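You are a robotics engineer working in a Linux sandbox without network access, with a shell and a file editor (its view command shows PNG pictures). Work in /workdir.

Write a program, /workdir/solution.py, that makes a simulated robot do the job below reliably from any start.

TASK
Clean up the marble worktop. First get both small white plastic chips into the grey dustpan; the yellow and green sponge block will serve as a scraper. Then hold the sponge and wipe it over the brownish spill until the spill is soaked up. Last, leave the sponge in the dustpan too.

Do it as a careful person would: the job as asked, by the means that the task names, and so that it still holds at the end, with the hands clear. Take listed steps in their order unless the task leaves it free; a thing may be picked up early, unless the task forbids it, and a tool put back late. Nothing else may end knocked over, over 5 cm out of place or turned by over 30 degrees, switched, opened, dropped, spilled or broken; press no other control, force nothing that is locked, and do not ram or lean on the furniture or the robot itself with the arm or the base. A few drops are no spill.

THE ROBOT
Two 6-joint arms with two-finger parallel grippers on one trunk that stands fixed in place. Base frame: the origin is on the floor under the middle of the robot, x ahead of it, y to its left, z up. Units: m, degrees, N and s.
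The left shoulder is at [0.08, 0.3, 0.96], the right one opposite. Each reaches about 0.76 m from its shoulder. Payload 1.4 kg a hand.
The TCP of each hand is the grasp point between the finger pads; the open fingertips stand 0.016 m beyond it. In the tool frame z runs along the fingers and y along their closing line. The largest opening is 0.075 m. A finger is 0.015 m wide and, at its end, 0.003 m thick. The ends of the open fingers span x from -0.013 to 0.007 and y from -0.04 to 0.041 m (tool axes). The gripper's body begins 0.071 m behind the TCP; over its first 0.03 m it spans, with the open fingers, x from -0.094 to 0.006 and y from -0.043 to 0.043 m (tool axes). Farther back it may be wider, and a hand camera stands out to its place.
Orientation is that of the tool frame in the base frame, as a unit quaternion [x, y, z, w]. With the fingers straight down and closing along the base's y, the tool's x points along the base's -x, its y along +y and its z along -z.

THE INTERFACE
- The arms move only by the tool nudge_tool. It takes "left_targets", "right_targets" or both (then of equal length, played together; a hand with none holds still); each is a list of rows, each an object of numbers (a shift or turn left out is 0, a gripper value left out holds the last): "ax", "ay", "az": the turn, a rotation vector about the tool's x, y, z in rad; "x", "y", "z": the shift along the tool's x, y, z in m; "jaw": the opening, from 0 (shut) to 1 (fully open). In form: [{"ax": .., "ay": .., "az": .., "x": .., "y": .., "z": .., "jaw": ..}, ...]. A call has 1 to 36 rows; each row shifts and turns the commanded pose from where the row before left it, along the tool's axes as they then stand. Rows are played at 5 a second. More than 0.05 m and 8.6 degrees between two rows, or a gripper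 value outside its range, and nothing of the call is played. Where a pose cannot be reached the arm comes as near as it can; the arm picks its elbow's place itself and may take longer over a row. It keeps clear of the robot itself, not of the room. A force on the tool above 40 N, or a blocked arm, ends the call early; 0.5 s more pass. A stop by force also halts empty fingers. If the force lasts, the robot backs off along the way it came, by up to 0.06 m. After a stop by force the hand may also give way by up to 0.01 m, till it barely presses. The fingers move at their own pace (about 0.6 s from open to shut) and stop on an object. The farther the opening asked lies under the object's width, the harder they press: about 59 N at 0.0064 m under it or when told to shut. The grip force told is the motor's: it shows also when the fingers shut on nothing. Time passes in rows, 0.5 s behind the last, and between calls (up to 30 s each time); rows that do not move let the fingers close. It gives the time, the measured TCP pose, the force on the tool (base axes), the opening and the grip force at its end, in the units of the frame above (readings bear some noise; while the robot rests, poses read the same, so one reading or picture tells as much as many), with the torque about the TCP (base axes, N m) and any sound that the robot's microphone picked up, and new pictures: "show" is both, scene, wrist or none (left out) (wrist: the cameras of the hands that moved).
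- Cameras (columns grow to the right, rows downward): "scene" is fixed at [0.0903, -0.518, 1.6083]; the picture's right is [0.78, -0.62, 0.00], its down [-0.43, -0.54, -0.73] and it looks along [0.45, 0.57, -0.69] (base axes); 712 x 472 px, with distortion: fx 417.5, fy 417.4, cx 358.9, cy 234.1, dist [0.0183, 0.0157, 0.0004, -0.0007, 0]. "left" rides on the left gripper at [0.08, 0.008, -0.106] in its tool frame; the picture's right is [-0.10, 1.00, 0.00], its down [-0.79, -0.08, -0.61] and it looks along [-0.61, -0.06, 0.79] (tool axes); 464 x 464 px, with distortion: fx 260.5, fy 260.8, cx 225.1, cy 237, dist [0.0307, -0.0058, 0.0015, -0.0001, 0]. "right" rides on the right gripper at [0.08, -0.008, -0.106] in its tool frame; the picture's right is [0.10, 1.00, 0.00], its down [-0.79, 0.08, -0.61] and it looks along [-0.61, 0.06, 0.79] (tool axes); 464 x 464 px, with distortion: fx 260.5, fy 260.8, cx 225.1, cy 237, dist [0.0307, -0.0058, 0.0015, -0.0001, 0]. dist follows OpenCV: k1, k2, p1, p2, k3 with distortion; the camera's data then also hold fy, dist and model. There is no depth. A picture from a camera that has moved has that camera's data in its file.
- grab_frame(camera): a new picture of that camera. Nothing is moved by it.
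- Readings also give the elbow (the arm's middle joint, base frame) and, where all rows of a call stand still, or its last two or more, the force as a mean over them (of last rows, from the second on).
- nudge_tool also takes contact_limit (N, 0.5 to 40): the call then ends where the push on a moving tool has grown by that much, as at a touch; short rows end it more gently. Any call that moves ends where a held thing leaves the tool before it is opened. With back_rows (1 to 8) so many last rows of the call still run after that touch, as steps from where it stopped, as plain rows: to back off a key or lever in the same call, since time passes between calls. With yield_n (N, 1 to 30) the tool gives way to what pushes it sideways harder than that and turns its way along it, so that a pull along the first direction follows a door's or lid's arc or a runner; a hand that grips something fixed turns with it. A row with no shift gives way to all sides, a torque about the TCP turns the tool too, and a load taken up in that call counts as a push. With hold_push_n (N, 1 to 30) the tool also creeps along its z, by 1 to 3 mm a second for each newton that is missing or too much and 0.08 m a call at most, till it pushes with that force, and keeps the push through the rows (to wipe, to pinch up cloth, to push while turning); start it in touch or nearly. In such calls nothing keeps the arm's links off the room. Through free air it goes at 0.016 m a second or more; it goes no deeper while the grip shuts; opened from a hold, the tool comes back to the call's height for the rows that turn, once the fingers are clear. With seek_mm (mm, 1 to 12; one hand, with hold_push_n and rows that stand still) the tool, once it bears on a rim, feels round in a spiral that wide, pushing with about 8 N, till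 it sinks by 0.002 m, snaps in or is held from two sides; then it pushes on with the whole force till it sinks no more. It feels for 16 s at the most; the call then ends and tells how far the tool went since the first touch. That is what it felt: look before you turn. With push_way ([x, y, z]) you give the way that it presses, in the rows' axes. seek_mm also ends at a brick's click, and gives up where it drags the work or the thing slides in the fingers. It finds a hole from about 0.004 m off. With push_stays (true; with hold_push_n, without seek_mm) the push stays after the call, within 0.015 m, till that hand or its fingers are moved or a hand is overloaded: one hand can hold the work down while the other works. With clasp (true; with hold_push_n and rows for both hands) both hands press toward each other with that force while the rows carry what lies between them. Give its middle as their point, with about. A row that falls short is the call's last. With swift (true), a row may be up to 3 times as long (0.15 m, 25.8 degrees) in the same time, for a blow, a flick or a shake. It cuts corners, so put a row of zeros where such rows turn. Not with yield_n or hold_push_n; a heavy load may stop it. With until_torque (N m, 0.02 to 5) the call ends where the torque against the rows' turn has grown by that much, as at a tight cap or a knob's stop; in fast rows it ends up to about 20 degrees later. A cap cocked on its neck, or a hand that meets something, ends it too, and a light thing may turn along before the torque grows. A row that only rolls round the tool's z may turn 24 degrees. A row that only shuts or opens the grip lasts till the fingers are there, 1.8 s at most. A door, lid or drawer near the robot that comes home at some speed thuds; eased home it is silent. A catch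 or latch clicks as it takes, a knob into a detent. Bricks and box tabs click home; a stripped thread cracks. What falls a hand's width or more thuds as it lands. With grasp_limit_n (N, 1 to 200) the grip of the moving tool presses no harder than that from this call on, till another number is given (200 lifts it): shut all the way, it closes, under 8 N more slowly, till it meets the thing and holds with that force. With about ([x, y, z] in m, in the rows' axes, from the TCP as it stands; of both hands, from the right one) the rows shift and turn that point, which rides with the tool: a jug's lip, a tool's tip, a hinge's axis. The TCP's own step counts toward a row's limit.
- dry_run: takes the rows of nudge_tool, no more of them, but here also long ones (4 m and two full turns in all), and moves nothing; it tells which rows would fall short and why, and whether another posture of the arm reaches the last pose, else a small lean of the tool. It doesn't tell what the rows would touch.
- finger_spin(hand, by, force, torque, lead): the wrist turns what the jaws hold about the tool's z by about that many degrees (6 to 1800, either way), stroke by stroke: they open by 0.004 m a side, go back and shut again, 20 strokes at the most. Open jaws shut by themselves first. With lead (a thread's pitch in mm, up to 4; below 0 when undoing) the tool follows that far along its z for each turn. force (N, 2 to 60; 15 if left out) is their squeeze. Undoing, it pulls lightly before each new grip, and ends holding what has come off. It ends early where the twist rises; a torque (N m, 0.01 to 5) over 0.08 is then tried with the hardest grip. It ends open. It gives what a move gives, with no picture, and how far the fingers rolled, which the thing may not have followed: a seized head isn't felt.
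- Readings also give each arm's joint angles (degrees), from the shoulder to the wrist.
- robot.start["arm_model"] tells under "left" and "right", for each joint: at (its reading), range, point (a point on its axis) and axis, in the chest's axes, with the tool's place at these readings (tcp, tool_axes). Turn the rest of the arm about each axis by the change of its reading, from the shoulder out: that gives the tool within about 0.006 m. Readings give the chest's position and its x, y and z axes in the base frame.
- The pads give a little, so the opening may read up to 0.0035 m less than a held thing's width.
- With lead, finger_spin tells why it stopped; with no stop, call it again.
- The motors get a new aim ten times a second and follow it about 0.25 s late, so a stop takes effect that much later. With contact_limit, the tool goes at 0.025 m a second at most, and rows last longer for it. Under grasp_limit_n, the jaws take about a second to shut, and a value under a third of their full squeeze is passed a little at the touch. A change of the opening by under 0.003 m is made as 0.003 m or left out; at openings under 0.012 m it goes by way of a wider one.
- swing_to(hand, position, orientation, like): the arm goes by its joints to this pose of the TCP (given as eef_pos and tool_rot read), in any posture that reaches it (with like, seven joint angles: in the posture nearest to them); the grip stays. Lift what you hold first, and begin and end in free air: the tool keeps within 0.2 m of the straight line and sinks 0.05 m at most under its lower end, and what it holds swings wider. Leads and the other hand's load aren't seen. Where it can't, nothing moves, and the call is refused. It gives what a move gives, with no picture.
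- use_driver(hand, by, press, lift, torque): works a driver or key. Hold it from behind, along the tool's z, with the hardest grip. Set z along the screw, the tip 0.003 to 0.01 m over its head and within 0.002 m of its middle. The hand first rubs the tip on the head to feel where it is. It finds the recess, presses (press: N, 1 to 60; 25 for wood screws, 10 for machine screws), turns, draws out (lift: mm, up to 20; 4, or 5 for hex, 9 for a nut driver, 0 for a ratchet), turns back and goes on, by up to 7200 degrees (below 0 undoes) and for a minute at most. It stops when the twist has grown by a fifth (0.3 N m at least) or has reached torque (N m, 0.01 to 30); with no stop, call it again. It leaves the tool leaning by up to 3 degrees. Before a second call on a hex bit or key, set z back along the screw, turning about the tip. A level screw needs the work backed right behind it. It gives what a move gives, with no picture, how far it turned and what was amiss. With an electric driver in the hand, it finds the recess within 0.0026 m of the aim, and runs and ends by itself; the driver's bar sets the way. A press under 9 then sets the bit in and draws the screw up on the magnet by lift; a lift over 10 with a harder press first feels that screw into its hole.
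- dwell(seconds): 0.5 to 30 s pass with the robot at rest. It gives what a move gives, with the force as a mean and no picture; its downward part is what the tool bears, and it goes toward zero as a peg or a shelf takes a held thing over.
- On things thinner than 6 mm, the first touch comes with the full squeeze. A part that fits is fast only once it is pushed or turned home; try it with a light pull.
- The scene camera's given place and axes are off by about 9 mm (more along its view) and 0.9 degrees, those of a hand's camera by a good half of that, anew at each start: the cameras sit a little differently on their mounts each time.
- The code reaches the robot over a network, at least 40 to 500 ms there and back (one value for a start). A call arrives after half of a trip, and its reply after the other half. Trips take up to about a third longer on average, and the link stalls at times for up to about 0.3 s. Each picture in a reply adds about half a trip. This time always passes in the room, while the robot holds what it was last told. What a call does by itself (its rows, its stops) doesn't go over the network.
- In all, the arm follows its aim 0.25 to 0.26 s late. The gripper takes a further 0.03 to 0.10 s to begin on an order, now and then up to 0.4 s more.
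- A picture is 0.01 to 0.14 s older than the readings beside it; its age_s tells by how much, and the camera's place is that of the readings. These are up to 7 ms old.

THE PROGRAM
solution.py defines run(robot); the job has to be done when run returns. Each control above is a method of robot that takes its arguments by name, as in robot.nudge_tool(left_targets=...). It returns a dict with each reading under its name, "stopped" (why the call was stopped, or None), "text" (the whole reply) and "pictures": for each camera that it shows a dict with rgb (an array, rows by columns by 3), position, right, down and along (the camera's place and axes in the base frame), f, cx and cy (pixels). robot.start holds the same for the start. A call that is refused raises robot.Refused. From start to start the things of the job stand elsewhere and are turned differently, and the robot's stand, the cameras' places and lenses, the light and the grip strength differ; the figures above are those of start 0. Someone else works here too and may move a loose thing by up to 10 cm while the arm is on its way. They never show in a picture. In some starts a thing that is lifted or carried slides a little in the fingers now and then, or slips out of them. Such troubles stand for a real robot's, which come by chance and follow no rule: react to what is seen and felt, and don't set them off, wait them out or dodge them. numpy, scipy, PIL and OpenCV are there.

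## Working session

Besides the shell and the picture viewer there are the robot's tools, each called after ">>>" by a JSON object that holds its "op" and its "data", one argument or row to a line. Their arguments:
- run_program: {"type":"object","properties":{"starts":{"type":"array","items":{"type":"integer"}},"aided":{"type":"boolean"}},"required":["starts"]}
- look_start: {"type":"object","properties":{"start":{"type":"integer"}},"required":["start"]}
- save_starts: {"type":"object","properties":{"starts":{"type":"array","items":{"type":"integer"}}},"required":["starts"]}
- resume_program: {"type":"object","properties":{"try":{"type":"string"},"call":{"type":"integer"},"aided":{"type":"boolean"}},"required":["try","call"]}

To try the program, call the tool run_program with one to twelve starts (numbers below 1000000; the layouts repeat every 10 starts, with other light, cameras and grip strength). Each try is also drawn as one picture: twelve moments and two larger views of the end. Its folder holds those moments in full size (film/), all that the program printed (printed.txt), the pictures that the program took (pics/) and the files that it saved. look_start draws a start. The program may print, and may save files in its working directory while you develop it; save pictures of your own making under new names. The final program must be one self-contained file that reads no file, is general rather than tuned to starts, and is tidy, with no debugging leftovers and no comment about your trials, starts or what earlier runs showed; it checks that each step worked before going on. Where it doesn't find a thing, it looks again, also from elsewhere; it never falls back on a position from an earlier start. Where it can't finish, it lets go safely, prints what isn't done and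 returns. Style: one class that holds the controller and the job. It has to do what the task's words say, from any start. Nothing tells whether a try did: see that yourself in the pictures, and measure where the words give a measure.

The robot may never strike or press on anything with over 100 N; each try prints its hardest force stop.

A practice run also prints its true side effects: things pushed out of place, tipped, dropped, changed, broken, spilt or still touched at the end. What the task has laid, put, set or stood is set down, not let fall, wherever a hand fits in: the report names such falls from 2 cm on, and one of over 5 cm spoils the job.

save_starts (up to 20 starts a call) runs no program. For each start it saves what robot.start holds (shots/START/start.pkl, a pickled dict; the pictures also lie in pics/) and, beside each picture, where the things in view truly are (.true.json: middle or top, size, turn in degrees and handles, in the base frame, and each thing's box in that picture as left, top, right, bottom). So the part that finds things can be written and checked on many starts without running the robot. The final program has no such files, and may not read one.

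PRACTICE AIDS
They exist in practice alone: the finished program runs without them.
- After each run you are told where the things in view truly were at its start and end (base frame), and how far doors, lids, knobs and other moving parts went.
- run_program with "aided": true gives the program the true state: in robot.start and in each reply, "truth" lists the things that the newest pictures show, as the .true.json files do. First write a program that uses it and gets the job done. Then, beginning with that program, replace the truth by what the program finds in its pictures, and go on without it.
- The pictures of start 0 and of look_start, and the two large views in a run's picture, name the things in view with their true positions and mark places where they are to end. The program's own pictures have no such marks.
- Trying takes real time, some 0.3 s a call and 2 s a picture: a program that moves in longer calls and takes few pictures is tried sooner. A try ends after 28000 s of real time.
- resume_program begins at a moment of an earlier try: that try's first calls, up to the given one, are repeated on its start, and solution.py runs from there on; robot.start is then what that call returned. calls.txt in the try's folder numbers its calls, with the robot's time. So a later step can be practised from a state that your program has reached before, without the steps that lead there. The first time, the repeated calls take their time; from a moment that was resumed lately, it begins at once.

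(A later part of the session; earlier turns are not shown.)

```bash
cd /workdir/dev; cat build.sh; wc -l p_*.py debug.py; cat p_head.py p_move.py
```

```text
#!/bin/bash
# build.sh [debug|verbose]
cd /workdir/dev
python3 - "$1" <<'P'
import sys
parts=[open(f).read().strip('\n') for f in ('p_head.py','p_move.py','p_see.py','p_job.py')]
s=parts[0]+'\n\n\n'+'\n\n'.join(parts[1:])+'\n'
if sys.argv[1]: s+='VERBOSE=%s\n'%(sys.argv[1]=='verbose')+open('debug.py').read()
open('../solution.py','w').write(s); compile(s,'s','exec')
P
  171 p_head.py
  732 p_job.py
  174 p_move.py
  215 p_see.py
   68 debug.py
 1360 total
"""Clean the worktop: scrape both chips into the dustpan, wipe up the spill, stow the sponge.

The dustpan opens toward the worktop's edge, so the hands first turn it to face the chips.
The sponge goes to the right hand by way of the worktop, and that hand scrapes the chips in.
The dustpan is put back; then the left hand wipes up the spill and lays the sponge in the pan.

Lengths are in metres and angles in degrees, in the base frame. A tool attitude is an azimuth
(the compass direction that the fingers point to) and a tilt (forward from straight down).
"""
from itertools import product

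import cv2
import numpy as np
from numpy.linalg import norm
from scipy.optimize import least_squares
from scipy.spatial.transform import Rotation

TOP = 0.92                                   # height of the worktop
SPONGE = np.array([0.092, 0.063, 0.031])     # length, width, height
PAD = 0.008                                  # thickness of the sponge's green layer
CHIP = np.array([0.034, 0.016, 0.016])
PAN_HALF_DEPTH, PAN_HALF_WIDTH = 0.11, 0.122
PAN = 2 * np.array([PAN_HALF_DEPTH, PAN_HALF_WIDTH])
PAN_LIP, PAN_FLOOR, PAN_WALL, PAN_HANDLE = 0.041, 0.004, 0.046, 0.233
MAP_X, MAP_Y, CELL = (0.34, 0.90), (-0.60, 0.66), 0.002   # the top view's extent and cell size
UP = np.array([0.0, 0.0, 1.0])

HANDS = {"left": 1, "right": -1}             # with the sign of each one's side
JOINTS = [0, 1, 3, 4, 5, 6]                  # the readings of the six joints that move
JOINT_MARGINS = np.array([2, 2, 31, 7, 2, 2])  # kept from the joints' ends; most at the stretched elbow
ARM_RADIUS = 0.055
CAMERA = np.array([0.08, 0.0, -0.106])       # a hand camera and the open fingertips, in tool axes
FINGERTIPS = np.array([[0.004, -0.039, 0.0155], [0.004, 0.039, 0.0155]])

CLEAR = TOP + 0.105                          # a TCP this high passes over the dustpan
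GRIP_HEIGHT = 0.024                          # of the TCP above the sponge's foot
DROOP = 0.005                                # how much lower the sponge hangs once it is lifted
SPONGE_OPENING = 0.48                        # squeezed any narrower, the sponge rolls over between the fingers
SPONGE_SQUEEZE, SCRAPE_FORCE, WIPE_FORCE = 12, 2, 3   # N
STROKE_SHAPES = list(product(range(40, 151, 10), (12, 24), (-45, 35),
                             (-0.07, -0.045, -0.02, 0.005, 0.03), (-0.01, 0.006, 0.022)))
STROKE_DEPTHS = (0.12, 0.105, 0.09)          # how far behind the dustpan's lip a chip is left
LAST_STEPS = 3                               # a stroke's poses across the lip, and again beyond it
# Holds on the sponge, the best first: the hand's tilt, and how far the TCP lies behind the sponge's middle.
HOLDS = [(36, 0.012), (42, 0.012), (30, 0.012), (22, 0.012), (12, 0.012), (45, 0.012), (45, 0.026)]
FAR_HOLDS = [(42, 0.012), (45, 0.012), (45, 0.026), (45, 0.037)]   # with more tilt the camera would scrape
PAN_GRIPS = [(hand, grip) for grip in ((0.13, 36), (0.115, 38), (0.13, 43), (0.11, 44), (0.095, 45), (0.08, 45))
             for hand in HANDS]              # depths from the lip and tilts, the best first
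PAN_LIFT = 0.03                              # how high the dustpan is carried
PAN_ROOM = 0.222                             # how far from the edge the turned dustpan may reach


def heading(angle):
    """Level unit vector of a compass direction."""
    angle = np.radians(angle)
    return np.stack([np.cos(angle), np.sin(angle), 0 * angle], -1)


def bearing(vector):
    return np.degrees(np.arctan2(vector[..., 1], vector[..., 0]))


def nearest_turn(angle, to, period=180):
    """The equivalent of an angle that lies nearest to another."""
    return (angle - to + period / 2) % period - period / 2 + to


def attitude(azimuth, tilt):
    return Rotation.from_euler("ZY", [azimuth, -tilt], degrees=True).as_matrix() @ np.diag([-1.0, 1.0, -1.0])


def turn_between(start, end, axes=np.eye(3)):
    """The rotation vector from one attitude to another, in the first one's axes unless these are given."""
    return axes @ Rotation.from_matrix(start.T @ end).as_rotvec()


def placed(points, x, y, yaw):
    """Points of a thing's own frame in the base frame, for one pose or arrays of poses."""
    x, y, yaw = (np.asarray(v, float)[..., None] for v in (x, y, np.radians(yaw)))
    a, b, h = np.asarray(points, float).T
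    return np.stack(np.broadcast_arrays(x + a * np.cos(yaw) - b * np.sin(yaw),
                                        y + a * np.sin(yaw) + b * np.cos(yaw), TOP + h), -1)


def relative(points, x, y, yaw):
    """The reverse of placed, on the level: how far points lie ahead of a pose and to its left."""
    x, y, yaw = (np.asarray(v, float)[..., None] for v in (x, y, np.radians(yaw)))
    dx, dy = np.asarray(points)[..., 0] - x, np.asarray(points)[..., 1] - y
    return dx * np.cos(yaw) + dy * np.sin(yaw), dy * np.cos(yaw) - dx * np.sin(yaw)


def gaps(points, x, y, yaw, size=SPONGE):
    """Distances of points from the outline of a sponge, or another box, at this pose or these poses."""
    ahead, left = np.abs(relative(np.reshape(points, (-1, 3)), x, y, yaw))
    return np.hypot(np.maximum(ahead - size[0] / 2, 0), np.maximum(left - size[1] / 2, 0))


def holding(x, y, azimuth, hold, height):
    """The tool pose that holds the sponge's middle at x, y, with the TCP at a height over the worktop."""
    tilt, back = hold
    return placed([(-back, 0, height)], x, y, azimuth)[0], attitude(azimuth, tilt)


def rounded_box(length, width, low, high, radius=0.006):
    """Outline points of an upright box with rounded corners."""
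    ring = [np.sign(heading(q + 45)) * [length / 2 - radius, width / 2 - radius, 0] + radius * heading(q + a)
            for q in (0, 90, 180, 270) for a in (0, 30, 60, 90)]
    return np.vstack([np.array(ring) + h * UP for h in (low, high)])


def project(cam, points):
    rel = np.asarray(points, float) - cam["position"]
    depth = np.maximum(rel @ cam["along"], 1e-3)
    x, y = rel @ cam["right"] / depth, rel @ cam["down"] / depth
    k1, k2, p1, p2, k3 = cam["dist"]
    r2 = np.minimum(x * x + y * y, 3.0)
    gain = 1 + r2 * (k1 + r2 * (k2 + r2 * k3))
    u = x * gain + 2 * p1 * x * y + p2 * (r2 + 2 * x * x)
    v = y * gain + p1 * (r2 + 2 * y * y) + 2 * p2 * x * y
    return np.stack([cam["f"] * u + cam["cx"], cam["fy"] * v + cam["cy"]], -1)


def cast(cam, pixels, z):
    """Where the rays through these pixels meet a level plane."""
    matrix = np.array([[cam["f"], 0, cam["cx"]], [0, cam["fy"], cam["cy"]], [0, 0, 1]])
    flat = cv2.undistortPoints(np.asarray(pixels, float).reshape(-1, 1, 2), matrix, np.asarray(cam["dist"]))[:, 0]
    rays = flat[:, :1] * cam["right"] + flat[:, 1:] * cam["down"] + cam["along"]
    return cam["position"] + rays * (z - cam["position"][2]) / np.minimum(rays[:, 2:], -1e-3)


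def sample(image, pixels):
    """Image values at fractional pixels of any array shape; NaN outside the image."""
    pixels = np.asarray(pixels, np.float32)
    flat = pixels.reshape(-1, 2)
    rows = np.resize(flat, (len(flat) // 1024 + 1, 1024, 2))
    values = cv2.remap(image, rows, None, cv2.INTER_LINEAR, borderValue=(np.nan,) * 4)
    return values.reshape(-1, *image.shape[2:])[:len(flat)].reshape(pixels.shape[:-1] + image.shape[2:])


def moved_camera(cam, shift, turn, pivot):
    """The camera after a turn (rotation vector, rad) about a point, and a shift."""
    rot = Rotation.from_rotvec(turn).as_matrix()
    axes = {name: rot @ cam[name] for name in ("right", "down", "along")}
    return {**cam, **axes, "position": pivot + rot @ (cam["position"] - pivot) + shift}


def log_colours(cam):
    return np.log(cam["rgb"].astype(np.float32) + 8)


def fine_detail(rgb):
    """How much brighter than its surroundings each pixel is."""
    grey = cv2.GaussianBlur(cv2.cvtColor(np.ascontiguousarray(rgb), cv2.COLOR_RGB2GRAY), (0, 0), 0.8)
    return np.log((grey + 8.0) / (cv2.medianBlur(grey, 31) + 8.0))


def blobs(mask, least):
    """Masks of the connected patches with at least so many pixels, the largest first."""
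    count, labels, stats, _ = cv2.connectedComponentsWithStats(mask.astype(np.uint8))
    order = sorted(range(1, count), key=lambda i: -stats[i, cv2.CC_STAT_AREA])
    return [labels == i for i in order if stats[i, cv2.CC_STAT_AREA] >= least]


def morph(mask, operation, size):
    disc = cv2.getStructuringElement(cv2.MORPH_ELLIPSE, (size, size))
    return cv2.morphologyEx(mask.astype(np.uint8), operation, disc) > 0


def around(mask, speck, width):
    """The surroundings of a mask, without its specks."""
    return morph(morph(mask, cv2.MORPH_OPEN, speck), cv2.MORPH_DILATE, width)
class WorktopCleaner:
    def __init__(self, robot):
        self.robot = robot
        self.state = dict(robot.start)
        self.mounts = {hand: np.zeros(3) for hand in HANDS}   # hand cameras' offsets, in tool axes
        self.leans = {hand: np.zeros(3) for hand in HANDS}    # hands' true attitudes less their readings
        self.sinks = {hand: 0.007 for hand in HANDS}          # how far the hands lie below their readings
        self.disparity = np.zeros(3)        # the right hand's measure of a place less the left one's
        self.sightings = []                 # scene pixels of places that a hand has measured
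        self.scene_error = np.zeros(6)      # shift and turn that put the scene camera right
        self.edge = None                    # x of the worktop's front edge
        self.pan = self.pan_home = None     # x, y and yaw
        self.pan_untouched = True
        self.chips, self.clutter, self.spill = [], [], None
        self.tried = []                     # where the chips lay that strokes were aimed at
        self.before = {}                    # scene pictures from before the dustpan and the chips were moved
        self.sponge = None                  # where it was last seen or left
        self.grip = None                    # how the sponge is held
        self.undone = {"chips": "scrape the chips into the dustpan and put it back",
                       "spill": "wipe up the spill", "sponge": "leave the sponge in the dustpan"}

    # ------------------------------------------------------------------ arms

    def pose(self, hand):
        position = self.state[f"{hand}_eef_pos"] - self.sinks[hand] * UP
        return position, Rotation.from_quat(self.state[f"{hand}_tool_rot"]).as_matrix()

    def joints(self, hand):
        return np.radians(self.state[f"{hand}_joint angles"])[JOINTS]

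    def chain(self, hand, joints):
        """The tool's pose at these joint angles, with each joint's axis and a point on it."""
        model = self.robot.start["arm_model"][hand]
        turn, shift = np.array(self.state["chest axes"], float).T, self.state["chest position"] - self.sinks[hand] * UP
        axes, points = [], []
        for i, angle in zip(JOINTS, joints):
            axis, point = np.array(model["axis"][i]), np.array(model["point"][i])
            axes.append(turn @ axis)
            points.append(turn @ point + shift)
            turn = turn @ cv2.Rodrigues(axis * (angle - np.radians(model["at"][i])))[0]
            shift = points[-1] - turn @ point
        return (turn @ model["tcp"] + shift, turn @ np.array(model["tool_axes"]).T), np.array(axes), np.array(points)

    def solve(self, hand, pose):
        """Joint angles for a pose, or None if it is not well within reach."""
        model = self.robot.start["arm_model"][hand]
        low, high = np.radians(np.array(model["range"])[JOINTS].T + [JOINT_MARGINS, -JOINT_MARGINS])
        joints = np.radians(model["at"])[JOINTS]
        for _ in range(40):
            (position, rotation), axes, points = self.chain(hand, joints)
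            miss = np.r_[pose[0] - position, 0.3 * turn_between(rotation, pose[1], rotation)]
            if norm(miss) < 5e-4:
                return joints
            jacobian = np.vstack([np.cross(axes, position - points).T, 0.3 * axes.T])
            step = jacobian.T @ np.linalg.solve(jacobian @ jacobian.T + 1e-4 * np.eye(6), miss)
            joints = np.clip(joints + step * min(1, 0.4 / np.abs(step).max()), low, high)
        return None

    def reaches(self, hand, poses):
        return all(self.solve(hand, pose) is not None for pose in poses)

    def first_in_reach(self, hand, poses):
        """The first of these poses that the hand reaches, or else the last."""
        return next((pose for pose in poses if self.reaches(hand, [pose])), poses[-1])

    def hidden(self, cam, places, postures=None):
        """Which places the arms hide from a camera, as they stand or at the given joint angles."""
        balls = []
        for hand, joints in (postures or {hand: self.joints(hand) for hand in HANDS}).items():
            (position, rotation), _, points = self.chain(hand, joints)
            spine = [*points[1:], position - 0.04 * rotation[:, 2], position + rotation @ CAMERA]
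            balls += [np.linspace(a, b, 7) for a, b in zip(spine, spine[1:])]
        balls = np.vstack(balls) - cam["position"]
        rays = np.asarray(places) - cam["position"]
        along = (rays / norm(rays, axis=-1, keepdims=True)) @ balls.T
        return (((balls ** 2).sum(1) - along ** 2 < ARM_RADIUS ** 2) & (along > 0.15)).any(-1)

    def play(self, hand, rows, **options):
        """Run rows; False if something stopped them."""
        for first in range(0, len(rows), 36):
            self.state.update(self.robot.nudge_tool(**{f"{hand}_targets": rows[first:first + 36]}, **options))
            if self.state["stopped"]:
                return False
        return True

    def jaws(self, hand, opening, squeeze=200):
        """Open or shut the fingers; gives the width that they come to."""
        self.play(hand, [{"jaw": opening}, {"x": 0.0}], grasp_limit_n=squeeze)
        return self.state[f"{hand}_width"]

    def follow(self, hand, poses, step=0.03, **options):
        """Move through poses in straight lines; True if the hand gets to the last.

        The rows start from the measured pose, so each call also makes up for the arm's sag and lag.
        """
        position, rotation = self.pose(hand)
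        rows = []
        for goal, facing in poses:
            way, turn = goal - position, turn_between(rotation, facing)
            count = int(max(norm(way), 0.32 * norm(turn)) / step) + 1
            for _ in range(count):
                row = np.r_[rotation.T @ way, turn] / count
                rows.append(dict(zip(("x", "y", "z", "ax", "ay", "az"), row.tolist())))
                rotation = rotation @ cv2.Rodrigues(turn / count)[0]
            position = goal
        return self.play(hand, rows, **options) and norm(self.pose(hand)[0] - position) < 0.025

    @staticmethod
    def pressing(rotation, force):
        """The options that keep a tool pressed straight down, during a call and after it."""
        return {"hold_push_n": force, "push_way": (rotation.T @ -UP).tolist(), "push_stays": True}

    def press(self, hand, force, rows=10):
        self.play(hand, [{"x": 0.0}] * rows, **self.pressing(self.pose(hand)[1], force))

    def slide(self, hand, poses, force, step):
        """Move through poses on the level, pressed on what lies under the tool."""
        position, rotation = self.pose(hand)
        level = [(np.r_[goal[:2], position[2]], facing) for goal, facing in poses]
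        return self.follow(hand, level, step, **self.pressing(rotation, force))

    def settle(self, hand, pose, tolerance, step=0.02, tries=4):
        """Move to a pose in free air, and correct until the hand reads it."""
        for _ in range(tries):
            if not self.follow(hand, [pose], step):
                return False
            if np.abs(self.pose(hand)[0] - pose[0]).max() < tolerance:
                break
        return True

    def travel(self, hand, pose):
        """Swing to a pose by the joints, which keeps them in range, without sinking on the way."""
        start, end = self.joints(hand), self.solve(hand, pose)
        if end is None:
            return False
        floor = [-np.inf, -np.inf, min(self.pose(hand)[0][2], pose[0][2])]
        count = int(np.degrees(np.abs(end - start)).max() / 7) + 1
        way = [self.chain(hand, joints)[0] for joints in np.linspace(start, end, count + 1)[1:-1]]
        return self.follow(hand, [(np.maximum(position, floor), rotation) for position, rotation in way] + [pose], 0.045)

    def above(self, hand, pose, height):
        """A pose at about this height over the given one, drawn back as far as the reach needs."""
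        back = heading(bearing(self.chain(hand, self.joints(hand))[2][0] - pose[0]))
        for lower, inward in (*product((0, 0.015, 0.03), (0, 0.015, 0.03)), (0.03, 0.06)):
            lifted = np.r_[pose[0][:2], max(height - lower, pose[0][2])] + inward * back, pose[1]
            if self.reaches(hand, [lifted]):
                return lifted
        return pose

    def rise(self, hand, height):
        """Lift the hand to about a height, at first straight up; True if it gets there."""
        position, rotation = self.pose(hand)
        first = position + np.clip(height - position[2], 0, 0.022) * UP, rotation
        top = self.above(hand, first, height)
        way = [first, top] if self.reaches(hand, [first]) else [top]
        for _ in range(4):
            if self.pose(hand)[0][2] > top[0][2] - 0.012:
                return True
            self.follow(hand, way, 0.022)
            way = [top]
        return self.pose(hand)[0][2] > min(top[0][2] - 0.012, TOP + 0.07)

    def go(self, hand, pose, height=CLEAR):
        """Rise to a height, cross over to a pose and come down to it; True if the hand gets there."""
        over = self.above(hand, pose, height)
        return (self.rise(hand, height) and self.travel(hand, over)
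                and (norm(over[0] - pose[0]) < 0.002 or self.follow(hand, [pose])))

    def rest(self, hand):
        """Take an empty hand aside, out of the other's way and of the scene camera's view."""
        way = 65 * HANDS[hand]
        pose = np.array([0.06, 0.3 * HANDS[hand], CLEAR]) + 0.25 * heading(way), attitude(way, 20)
        if norm(self.pose(hand)[0] - pose[0]) > 0.03 and not any(self.go(hand, pose) for _ in range(3)):
            raise RuntimeError(f"the {hand} arm is blocked")
```

```bash
cd /workdir/dev; cat p_see.py
```

```text
    # ------------------------------------------------------------------ reading pictures

    @staticmethod
    def top_view(cam, z=TOP):
        """The picture's log colours laid out on the worktop, and each cell's place."""
        grid = np.stack(np.meshgrid(np.arange(*MAP_X, CELL), np.arange(*MAP_Y, CELL), [z], indexing="ij"), -1)[:, :, 0]
        return sample(log_colours(cam), project(cam, grid)), grid

    def find_edge(self, cam):
        """The worktop's front edge, from its blue band: x as a polynomial of y."""
        view, grid = self.top_view(cam)
        view = cv2.GaussianBlur(view, (9, 1), 0)
        blue = np.nan_to_num(view[..., 2] - view[..., 0])
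        step = np.zeros_like(blue)
        step[:-3] = np.clip(blue[:-3] - blue[3:], 0, 0.3) * (blue[:-3] > 0.12)
        ys = grid[0, :, 1]
        lines = [(slope, x) for slope in np.arange(-0.12, 0.121, 0.005) for x in np.arange(0.37, 0.62, CELL)]
        rows = np.rint((np.array(lines) @ np.stack([ys, np.ones_like(ys)]) - MAP_X[0]) / CELL).astype(int)
        scores = step[rows.clip(0, len(step) - 1), np.arange(len(ys))].mean(1)
        slope, x = lines[int(np.argmax(scores))]
        return np.array([slope, x + 0.003]) if scores.max() > 0.03 else None

    def find_clutter(self, cam, edge):
        """Places at the back of the worktop that are too dark or too colourful for marble."""
        view, grid = (cells[::3, ::3] for cells in self.top_view(cam))
        shade = view.mean(2) - np.nanmedian(view)
        return grid[((np.ptp(view, axis=2) > 0.5) | (shade < -0.9)) & (np.abs(grid[..., 0] - edge - 0.27) < 0.07)
                    & (np.abs(grid[..., 1] + 0.25) < 0.27)]

    @staticmethod
    def fingertip_shift(wide, narrow, pose):
        """A hand camera's offset in tool axes, from pictures with wide and narrow jaws, or None."""
        position, rotation = pose
        darker = (log_colours(narrow) - log_colours(wide)).max(2) > 0.25
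        rows, columns = np.indices(darker.shape)
        tips = position + FINGERTIPS @ rotation.T
        seen = []
        for tip, root in zip(project(wide, tips), project(wide, tips - 0.02 * rotation[:, 2])):
            finger = blobs(darker & (np.hypot(columns - tip[0], rows - tip[1]) < 36), 40)
            if not finger:
                return None
            pixels = np.argwhere(finger[0])[:, ::-1]
            seen.append(pixels[np.argsort(pixels @ (root - tip))[:5]].mean(0))
        fit = least_squares(lambda shift: np.r_[(project(wide, tips - rotation @ shift) - seen).ravel(), shift / 0.003],
                            np.zeros(3), x_scale=0.005)
        return fit.x if np.abs(fit.fun[:4]).max() < 3.5 and norm(fit.x) < 0.02 else None

    @staticmethod
    def sponge_masks(cam):
        """For each patch that may be the sponge, the masks of its green layer and of all of it."""
        r, g, b = np.moveaxis(cv2.GaussianBlur(log_colours(cam), (0, 0), 0.7), -1, 0)
        tint = (r + g) / 2 - b
        deep = morph((g - r > 0.18) & (g - b > 0.08), cv2.MORPH_OPEN, 3)
        green = morph((g - r > 0.1) & (g - b > 0.0), cv2.MORPH_OPEN, 3)
        yellow = (tint > 0.3) & around((tint > 0.45) & (r - g < 0.2) & ~green, 2, 3)
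        for pad in [pad for pad in blobs(morph(green, cv2.MORPH_CLOSE, 3), 20) if deep[pad].mean() > 0.2][:6]:
            yield pad, next(whole for whole in blobs(morph(pad | yellow, cv2.MORPH_CLOSE, 5), 20) if whole[pad].any())

    def find_sponge(self, cam, near, within, **hints):
        """The sponge's pose if it shows within a distance of a place, or None."""
        for masks in self.sponge_masks(cam):
            ray = cast(cam, np.argwhere(masks[1]).mean(0)[::-1], TOP + SPONGE[2] / 2)[0] - cam["position"]
            by_size = cam["f"] * SPONGE[0] / np.sqrt(masks[1].sum())
            middle = cam["position"] + ray * min(1.0, by_size / norm(ray))
            if (np.abs(middle - near)[:2] < np.add(within, 0.03)).all() and abs(middle[2] - TOP) < 0.1:
                sponge = self.fit_sponge(cam, masks, middle, **hints)
                if sponge["misfit"] < 0.06 and (np.abs(sponge["at"] - near)[:2] < within).all():
                    return sponge
        return None

    @staticmethod
    def fit_sponge(cam, masks, middle, pivot=None, play=0.02, known_yaw=None):
        """The sponge's pose from its outlines.

        For a hand camera, pivot is the TCP: its true height is then fitted too, and its lean
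        within about the play (rad).
        "standing" tells that it is on a long side, with its green face to the left of its yaw.
        """
        ways = heading(np.arange(0, 360, 15))[:, :2].T
        reach, clipped = [], []
        for mask in masks:
            pixels = np.argwhere(mask)[:, ::-1]
            outermost = pixels[np.argmax(pixels @ ways, 0)]
            reach.append((pixels @ ways).max(0))
            clipped.append(((outermost < 2) | (outermost > np.array(mask.shape[::-1]) - 3)).any(1))
        flat = [rounded_box(*SPONGE[:2], low, SPONGE[2]) for low in (SPONGE[2] - PAD, 0.001)]
        standing = [box[:, [0, 2, 1]] + [0, -SPONGE[2] / 2, SPONGE[1] / 2] for box in flat]

        def misses(v, boxes):
            view = cam if pivot is None else moved_camera(cam, -v[3] * UP, [v[4], v[5], 0], pivot)
            out = []
            for box, seen, cut, weight in zip(boxes, reach, clipped, (1.0, 0.4)):
                miss = (project(view, placed(box, v[0], v[1], v[2] * 100)) @ ways).max(0) - seen
                out.append(weight * np.where(cut, np.minimum(miss, 0), miss))
            return np.concatenate(out + [v[3:] / [0.004, play, play]])

        span, away = np.sqrt(masks[1].sum()) + 30, heading(bearing(middle - cam["position"]))
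        guesses = [(flat, [known_yaw], 0.02)] if known_yaw is not None else []
        fits = []
        for boxes, yaws, enough in (*guesses, (flat, range(0, 180, 30), 0.008), (standing, range(0, 360, 60), 0)):
            for yaw in yaws:
                start = min(([*(middle + beyond * away)[:2], yaw / 100, 0, 0, 0] for beyond in (0, 0.015, 0.03, 0.045)),
                            key=lambda v: np.abs(misses(np.array(v), boxes)).sum())
                fit = least_squares(misses, start, args=(boxes,), loss="soft_l1",
                                    x_scale=[0.01, 0.01, 0.1, 0.01, 0.05, 0.05], max_nfev=30)
                errors = np.abs(fit.fun) / span * (1.0 if boxes is flat else 1.5)
                fits.append({"at": np.array([*fit.x[:2], TOP + fit.x[3]]), "yaw": fit.x[2] * 100, "lean": fit.x[4:],
                             "standing": boxes is standing, "whole": not np.any(clipped[0]),
                             "misfit": errors[:-3].mean(), "doubt": errors.mean()})
            best = min(fits, key=lambda each: each["doubt"])
            if best["doubt"] < enough:
                break
        return best

    @staticmethod
    def pan_edges():
        """Points along the dustpan's edges, the way across each, and which side is the brighter."""
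        d, w = PAN_HALF_DEPTH, PAN_HALF_WIDTH
        lines = [((-d, 0.002 - w, 0), (-d, w - 0.002, 0), (-1, 0, 0), 1),
                 ((PAN_LIP - d, 0.01 - w, 0.002), (PAN_LIP - d, w - 0.01, 0.002), (1, 0, 0), 1),
                 ((d, -w, PAN_WALL), (d, w, PAN_WALL), (1, 0, 0), 0)]
        for side in (-1, 1):
            lines += [((-d, side * (w - 0.002), 0), (PAN_LIP - d, side * w, 0.01), (0, side, 0), 1),
                      ((PAN_LIP - d, side * w, 0.01), (0.05, side * w, PAN_WALL), (0, side, 0), 0),
                      ((0.05, side * w, PAN_WALL), (d, side * w, PAN_WALL), (0, side, 0), 0)]
        return (np.vstack([np.linspace(a, b, 16) for a, b, _, _ in lines]),
                np.repeat([line[2] for line in lines], 16, 0), np.repeat([line[3] for line in lines], 16))

    def find_pan(self, cam, near, within):
        """The dustpan's middle and the way from its lip to its handle as (x, y, yaw), or None."""
        grey = log_colours(cam).mean(2)
        view, grid = self.top_view(cam)
        plain = np.where(view[..., 2] - view[..., 0] > 0.3, np.nan, view.mean(2))[::2, ::2].astype(np.float32)
        across = np.linspace(-0.09, 0.09, 7)
        strips = np.array([(g - PAN_HALF_DEPTH, s, 0) for g in (-0.008, 0.02, 0.055) for s in across])
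        spots = grid[::3, ::3].reshape(-1, 3)
        spots = spots[(np.abs(spots[:, :2] - near[:2]) < within).all(1)]
        guesses = []
        for yaw in near[2] + np.arange(-45, 46, 5):
            cells = (placed(strips, spots[:, 0], spots[:, 1], yaw)[..., 1::-1] - [MAP_Y[0], MAP_X[0]]) / (2 * CELL)
            before, lip, floor = np.moveaxis(sample(plain, cells).reshape(-1, 3, len(across)), 1, 0)
            scores = np.nan_to_num(np.clip(before - lip, -0.3, 0.4) + np.clip(floor - lip, -0.3, 0.4)
                                   - np.abs(lip - np.sort(lip, 1)[:, 2:3]).clip(0, 0.4)).mean(1)
            guesses += [(scores[i], *spots[i, :2], yaw) for i in np.argsort(-scores)[:3]]
        points, ways, signed = self.pan_edges()

        def match(poses):
            inner, outer = (sample(grey, project(cam, placed(points + k * ways, *poses.T))) for k in (-0.002, 0.002))
            step = np.nan_to_num(outer - inner)
            return np.tanh(np.where(signed, step, np.abs(step)) / 0.25).mean(1)

        def climb(pose):
            nearby = np.stack(np.meshgrid(*[np.arange(-2, 3)] * 3), -1).reshape(-1, 3)
            slides = pose + np.outer(np.arange(-0.04, 0.041, 0.002), heading(pose[2] + 90))
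            pose = slides[np.argmax(match(slides))]
            for size in (0.002, 0.002, 0.001, 0.0005):
                poses = pose + nearby * [size, size, size * 500]
                pose = poses[np.argmax(match(poses))]
            return pose

        poses = np.array([climb(near)] + [climb(np.array(guess[1:])) for guess in sorted(guesses, reverse=True)[:10]])
        scores = match(poses)
        self.last_score = scores.max()
        return poses[np.argmax(scores)] if scores.max() > 0.35 else None

    @staticmethod
    def chip_spots(cam, low, high):
        """Places between two corners that look like a chip, as (score, place), the best first."""
        grey = log_colours(cam).min(2)
        axes = [np.arange(a - 0.025, b + 0.025, 0.001) for a, b in zip(low, high)]
        grid = np.stack(np.meshgrid(*axes, [TOP], indexing="ij"), -1)[:, :, 0]
        tops, feet = (sample(grey, project(cam, grid + h * UP)) for h in (CHIP[2], 0))
        if not np.isfinite(feet).any():
            return []
        grid, level = grid[25:-25, 25:-25], np.nanmedian(feet)
        to_camera = cam["position"] - grid

        def at(view, offset):
            i, j = np.rint(offset[:2] * 1000).astype(int) + 25
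            return view[i:i + grid.shape[0], j:j + grid.shape[1]]

        face = [(0, 0), (0, 4), (0, -4)] + [(a, b) for a in (-13.5, 13.5) for b in (-4, 4)]
        rim = [(a, b) for a in (-12, 0, 12) for b in (-12.5, 12.5)] + [(a, b) for a in (-22, 22) for b in (-5, 5)]
        model = np.pad(face + [(-8, 0), (8, 0)] + rim, ((0, 0), (0, 1))) / 1000
        scores = np.full(grid.shape[:2], -1.0, np.float32)
        for yaw in range(0, 180, 15):
            offsets = placed(model, 0, 0, yaw) * [1, 1, 0]
            values = np.array([at(tops, offset) for offset in offsets[:9]])
            # A side that faces the camera hides the worktop next to it: look beside its foot.
            ring = np.sort([np.where(to_camera @ offset > 0, at(feet, offset), at(tops, offset))
                            for offset in offsets[9:]], 0)
            bright = values[:7].mean(0)
            score = (np.minimum(bright - ring[-4:].mean(0), 0.3) + 0.6 * np.clip(bright - values[7:].max(0), 0, 0.35)
                     - values[:7].std(0) - np.maximum(level - 0.35 - ring[6], 0) - np.clip(level + 0.25 - bright, 0, 0.15))
            scores = np.fmax(scores, score)
        peaks = (scores > 0.05) & (scores == cv2.dilate(scores, np.ones((25, 25))))
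        return sorted(zip(scores[peaks], grid[peaks]), key=lambda spot: -spot[0])

    @staticmethod
    def new_marks(cam, earlier):
        """The places of small bright or dark things that an earlier picture doesn't show."""
        now, then = fine_detail(cam["rgb"]), fine_detail(earlier)
        new = np.maximum(np.minimum(now, now - then), np.minimum(-now, then - now)) > 0.13
        return [cast(cam, np.argwhere(mark).mean(0)[::-1], TOP + CHIP[2])[0] - CHIP[2] * UP
                for mark in blobs(morph(morph(new, cv2.MORPH_CLOSE, 5), cv2.MORPH_OPEN, 3), 25) if mark.sum() < 1000]

    def brownness(self, cam):
        """How much browner than the marble each cell of the top view is."""
        view, grid = self.top_view(cam)
        r, g, b = np.moveaxis(cv2.GaussianBlur(view, (0, 0), 0.8), -1, 0)
        tint = (r + g) / 2 - b
        strip = (np.abs(grid[..., 0] - 0.6) < 0.07) & np.isfinite(tint)
        tint = np.nan_to_num(tint - np.median(tint[strip]))
        return np.where((r - g > -0.04) & (r - g < 0.3), tint, 0), grid
```

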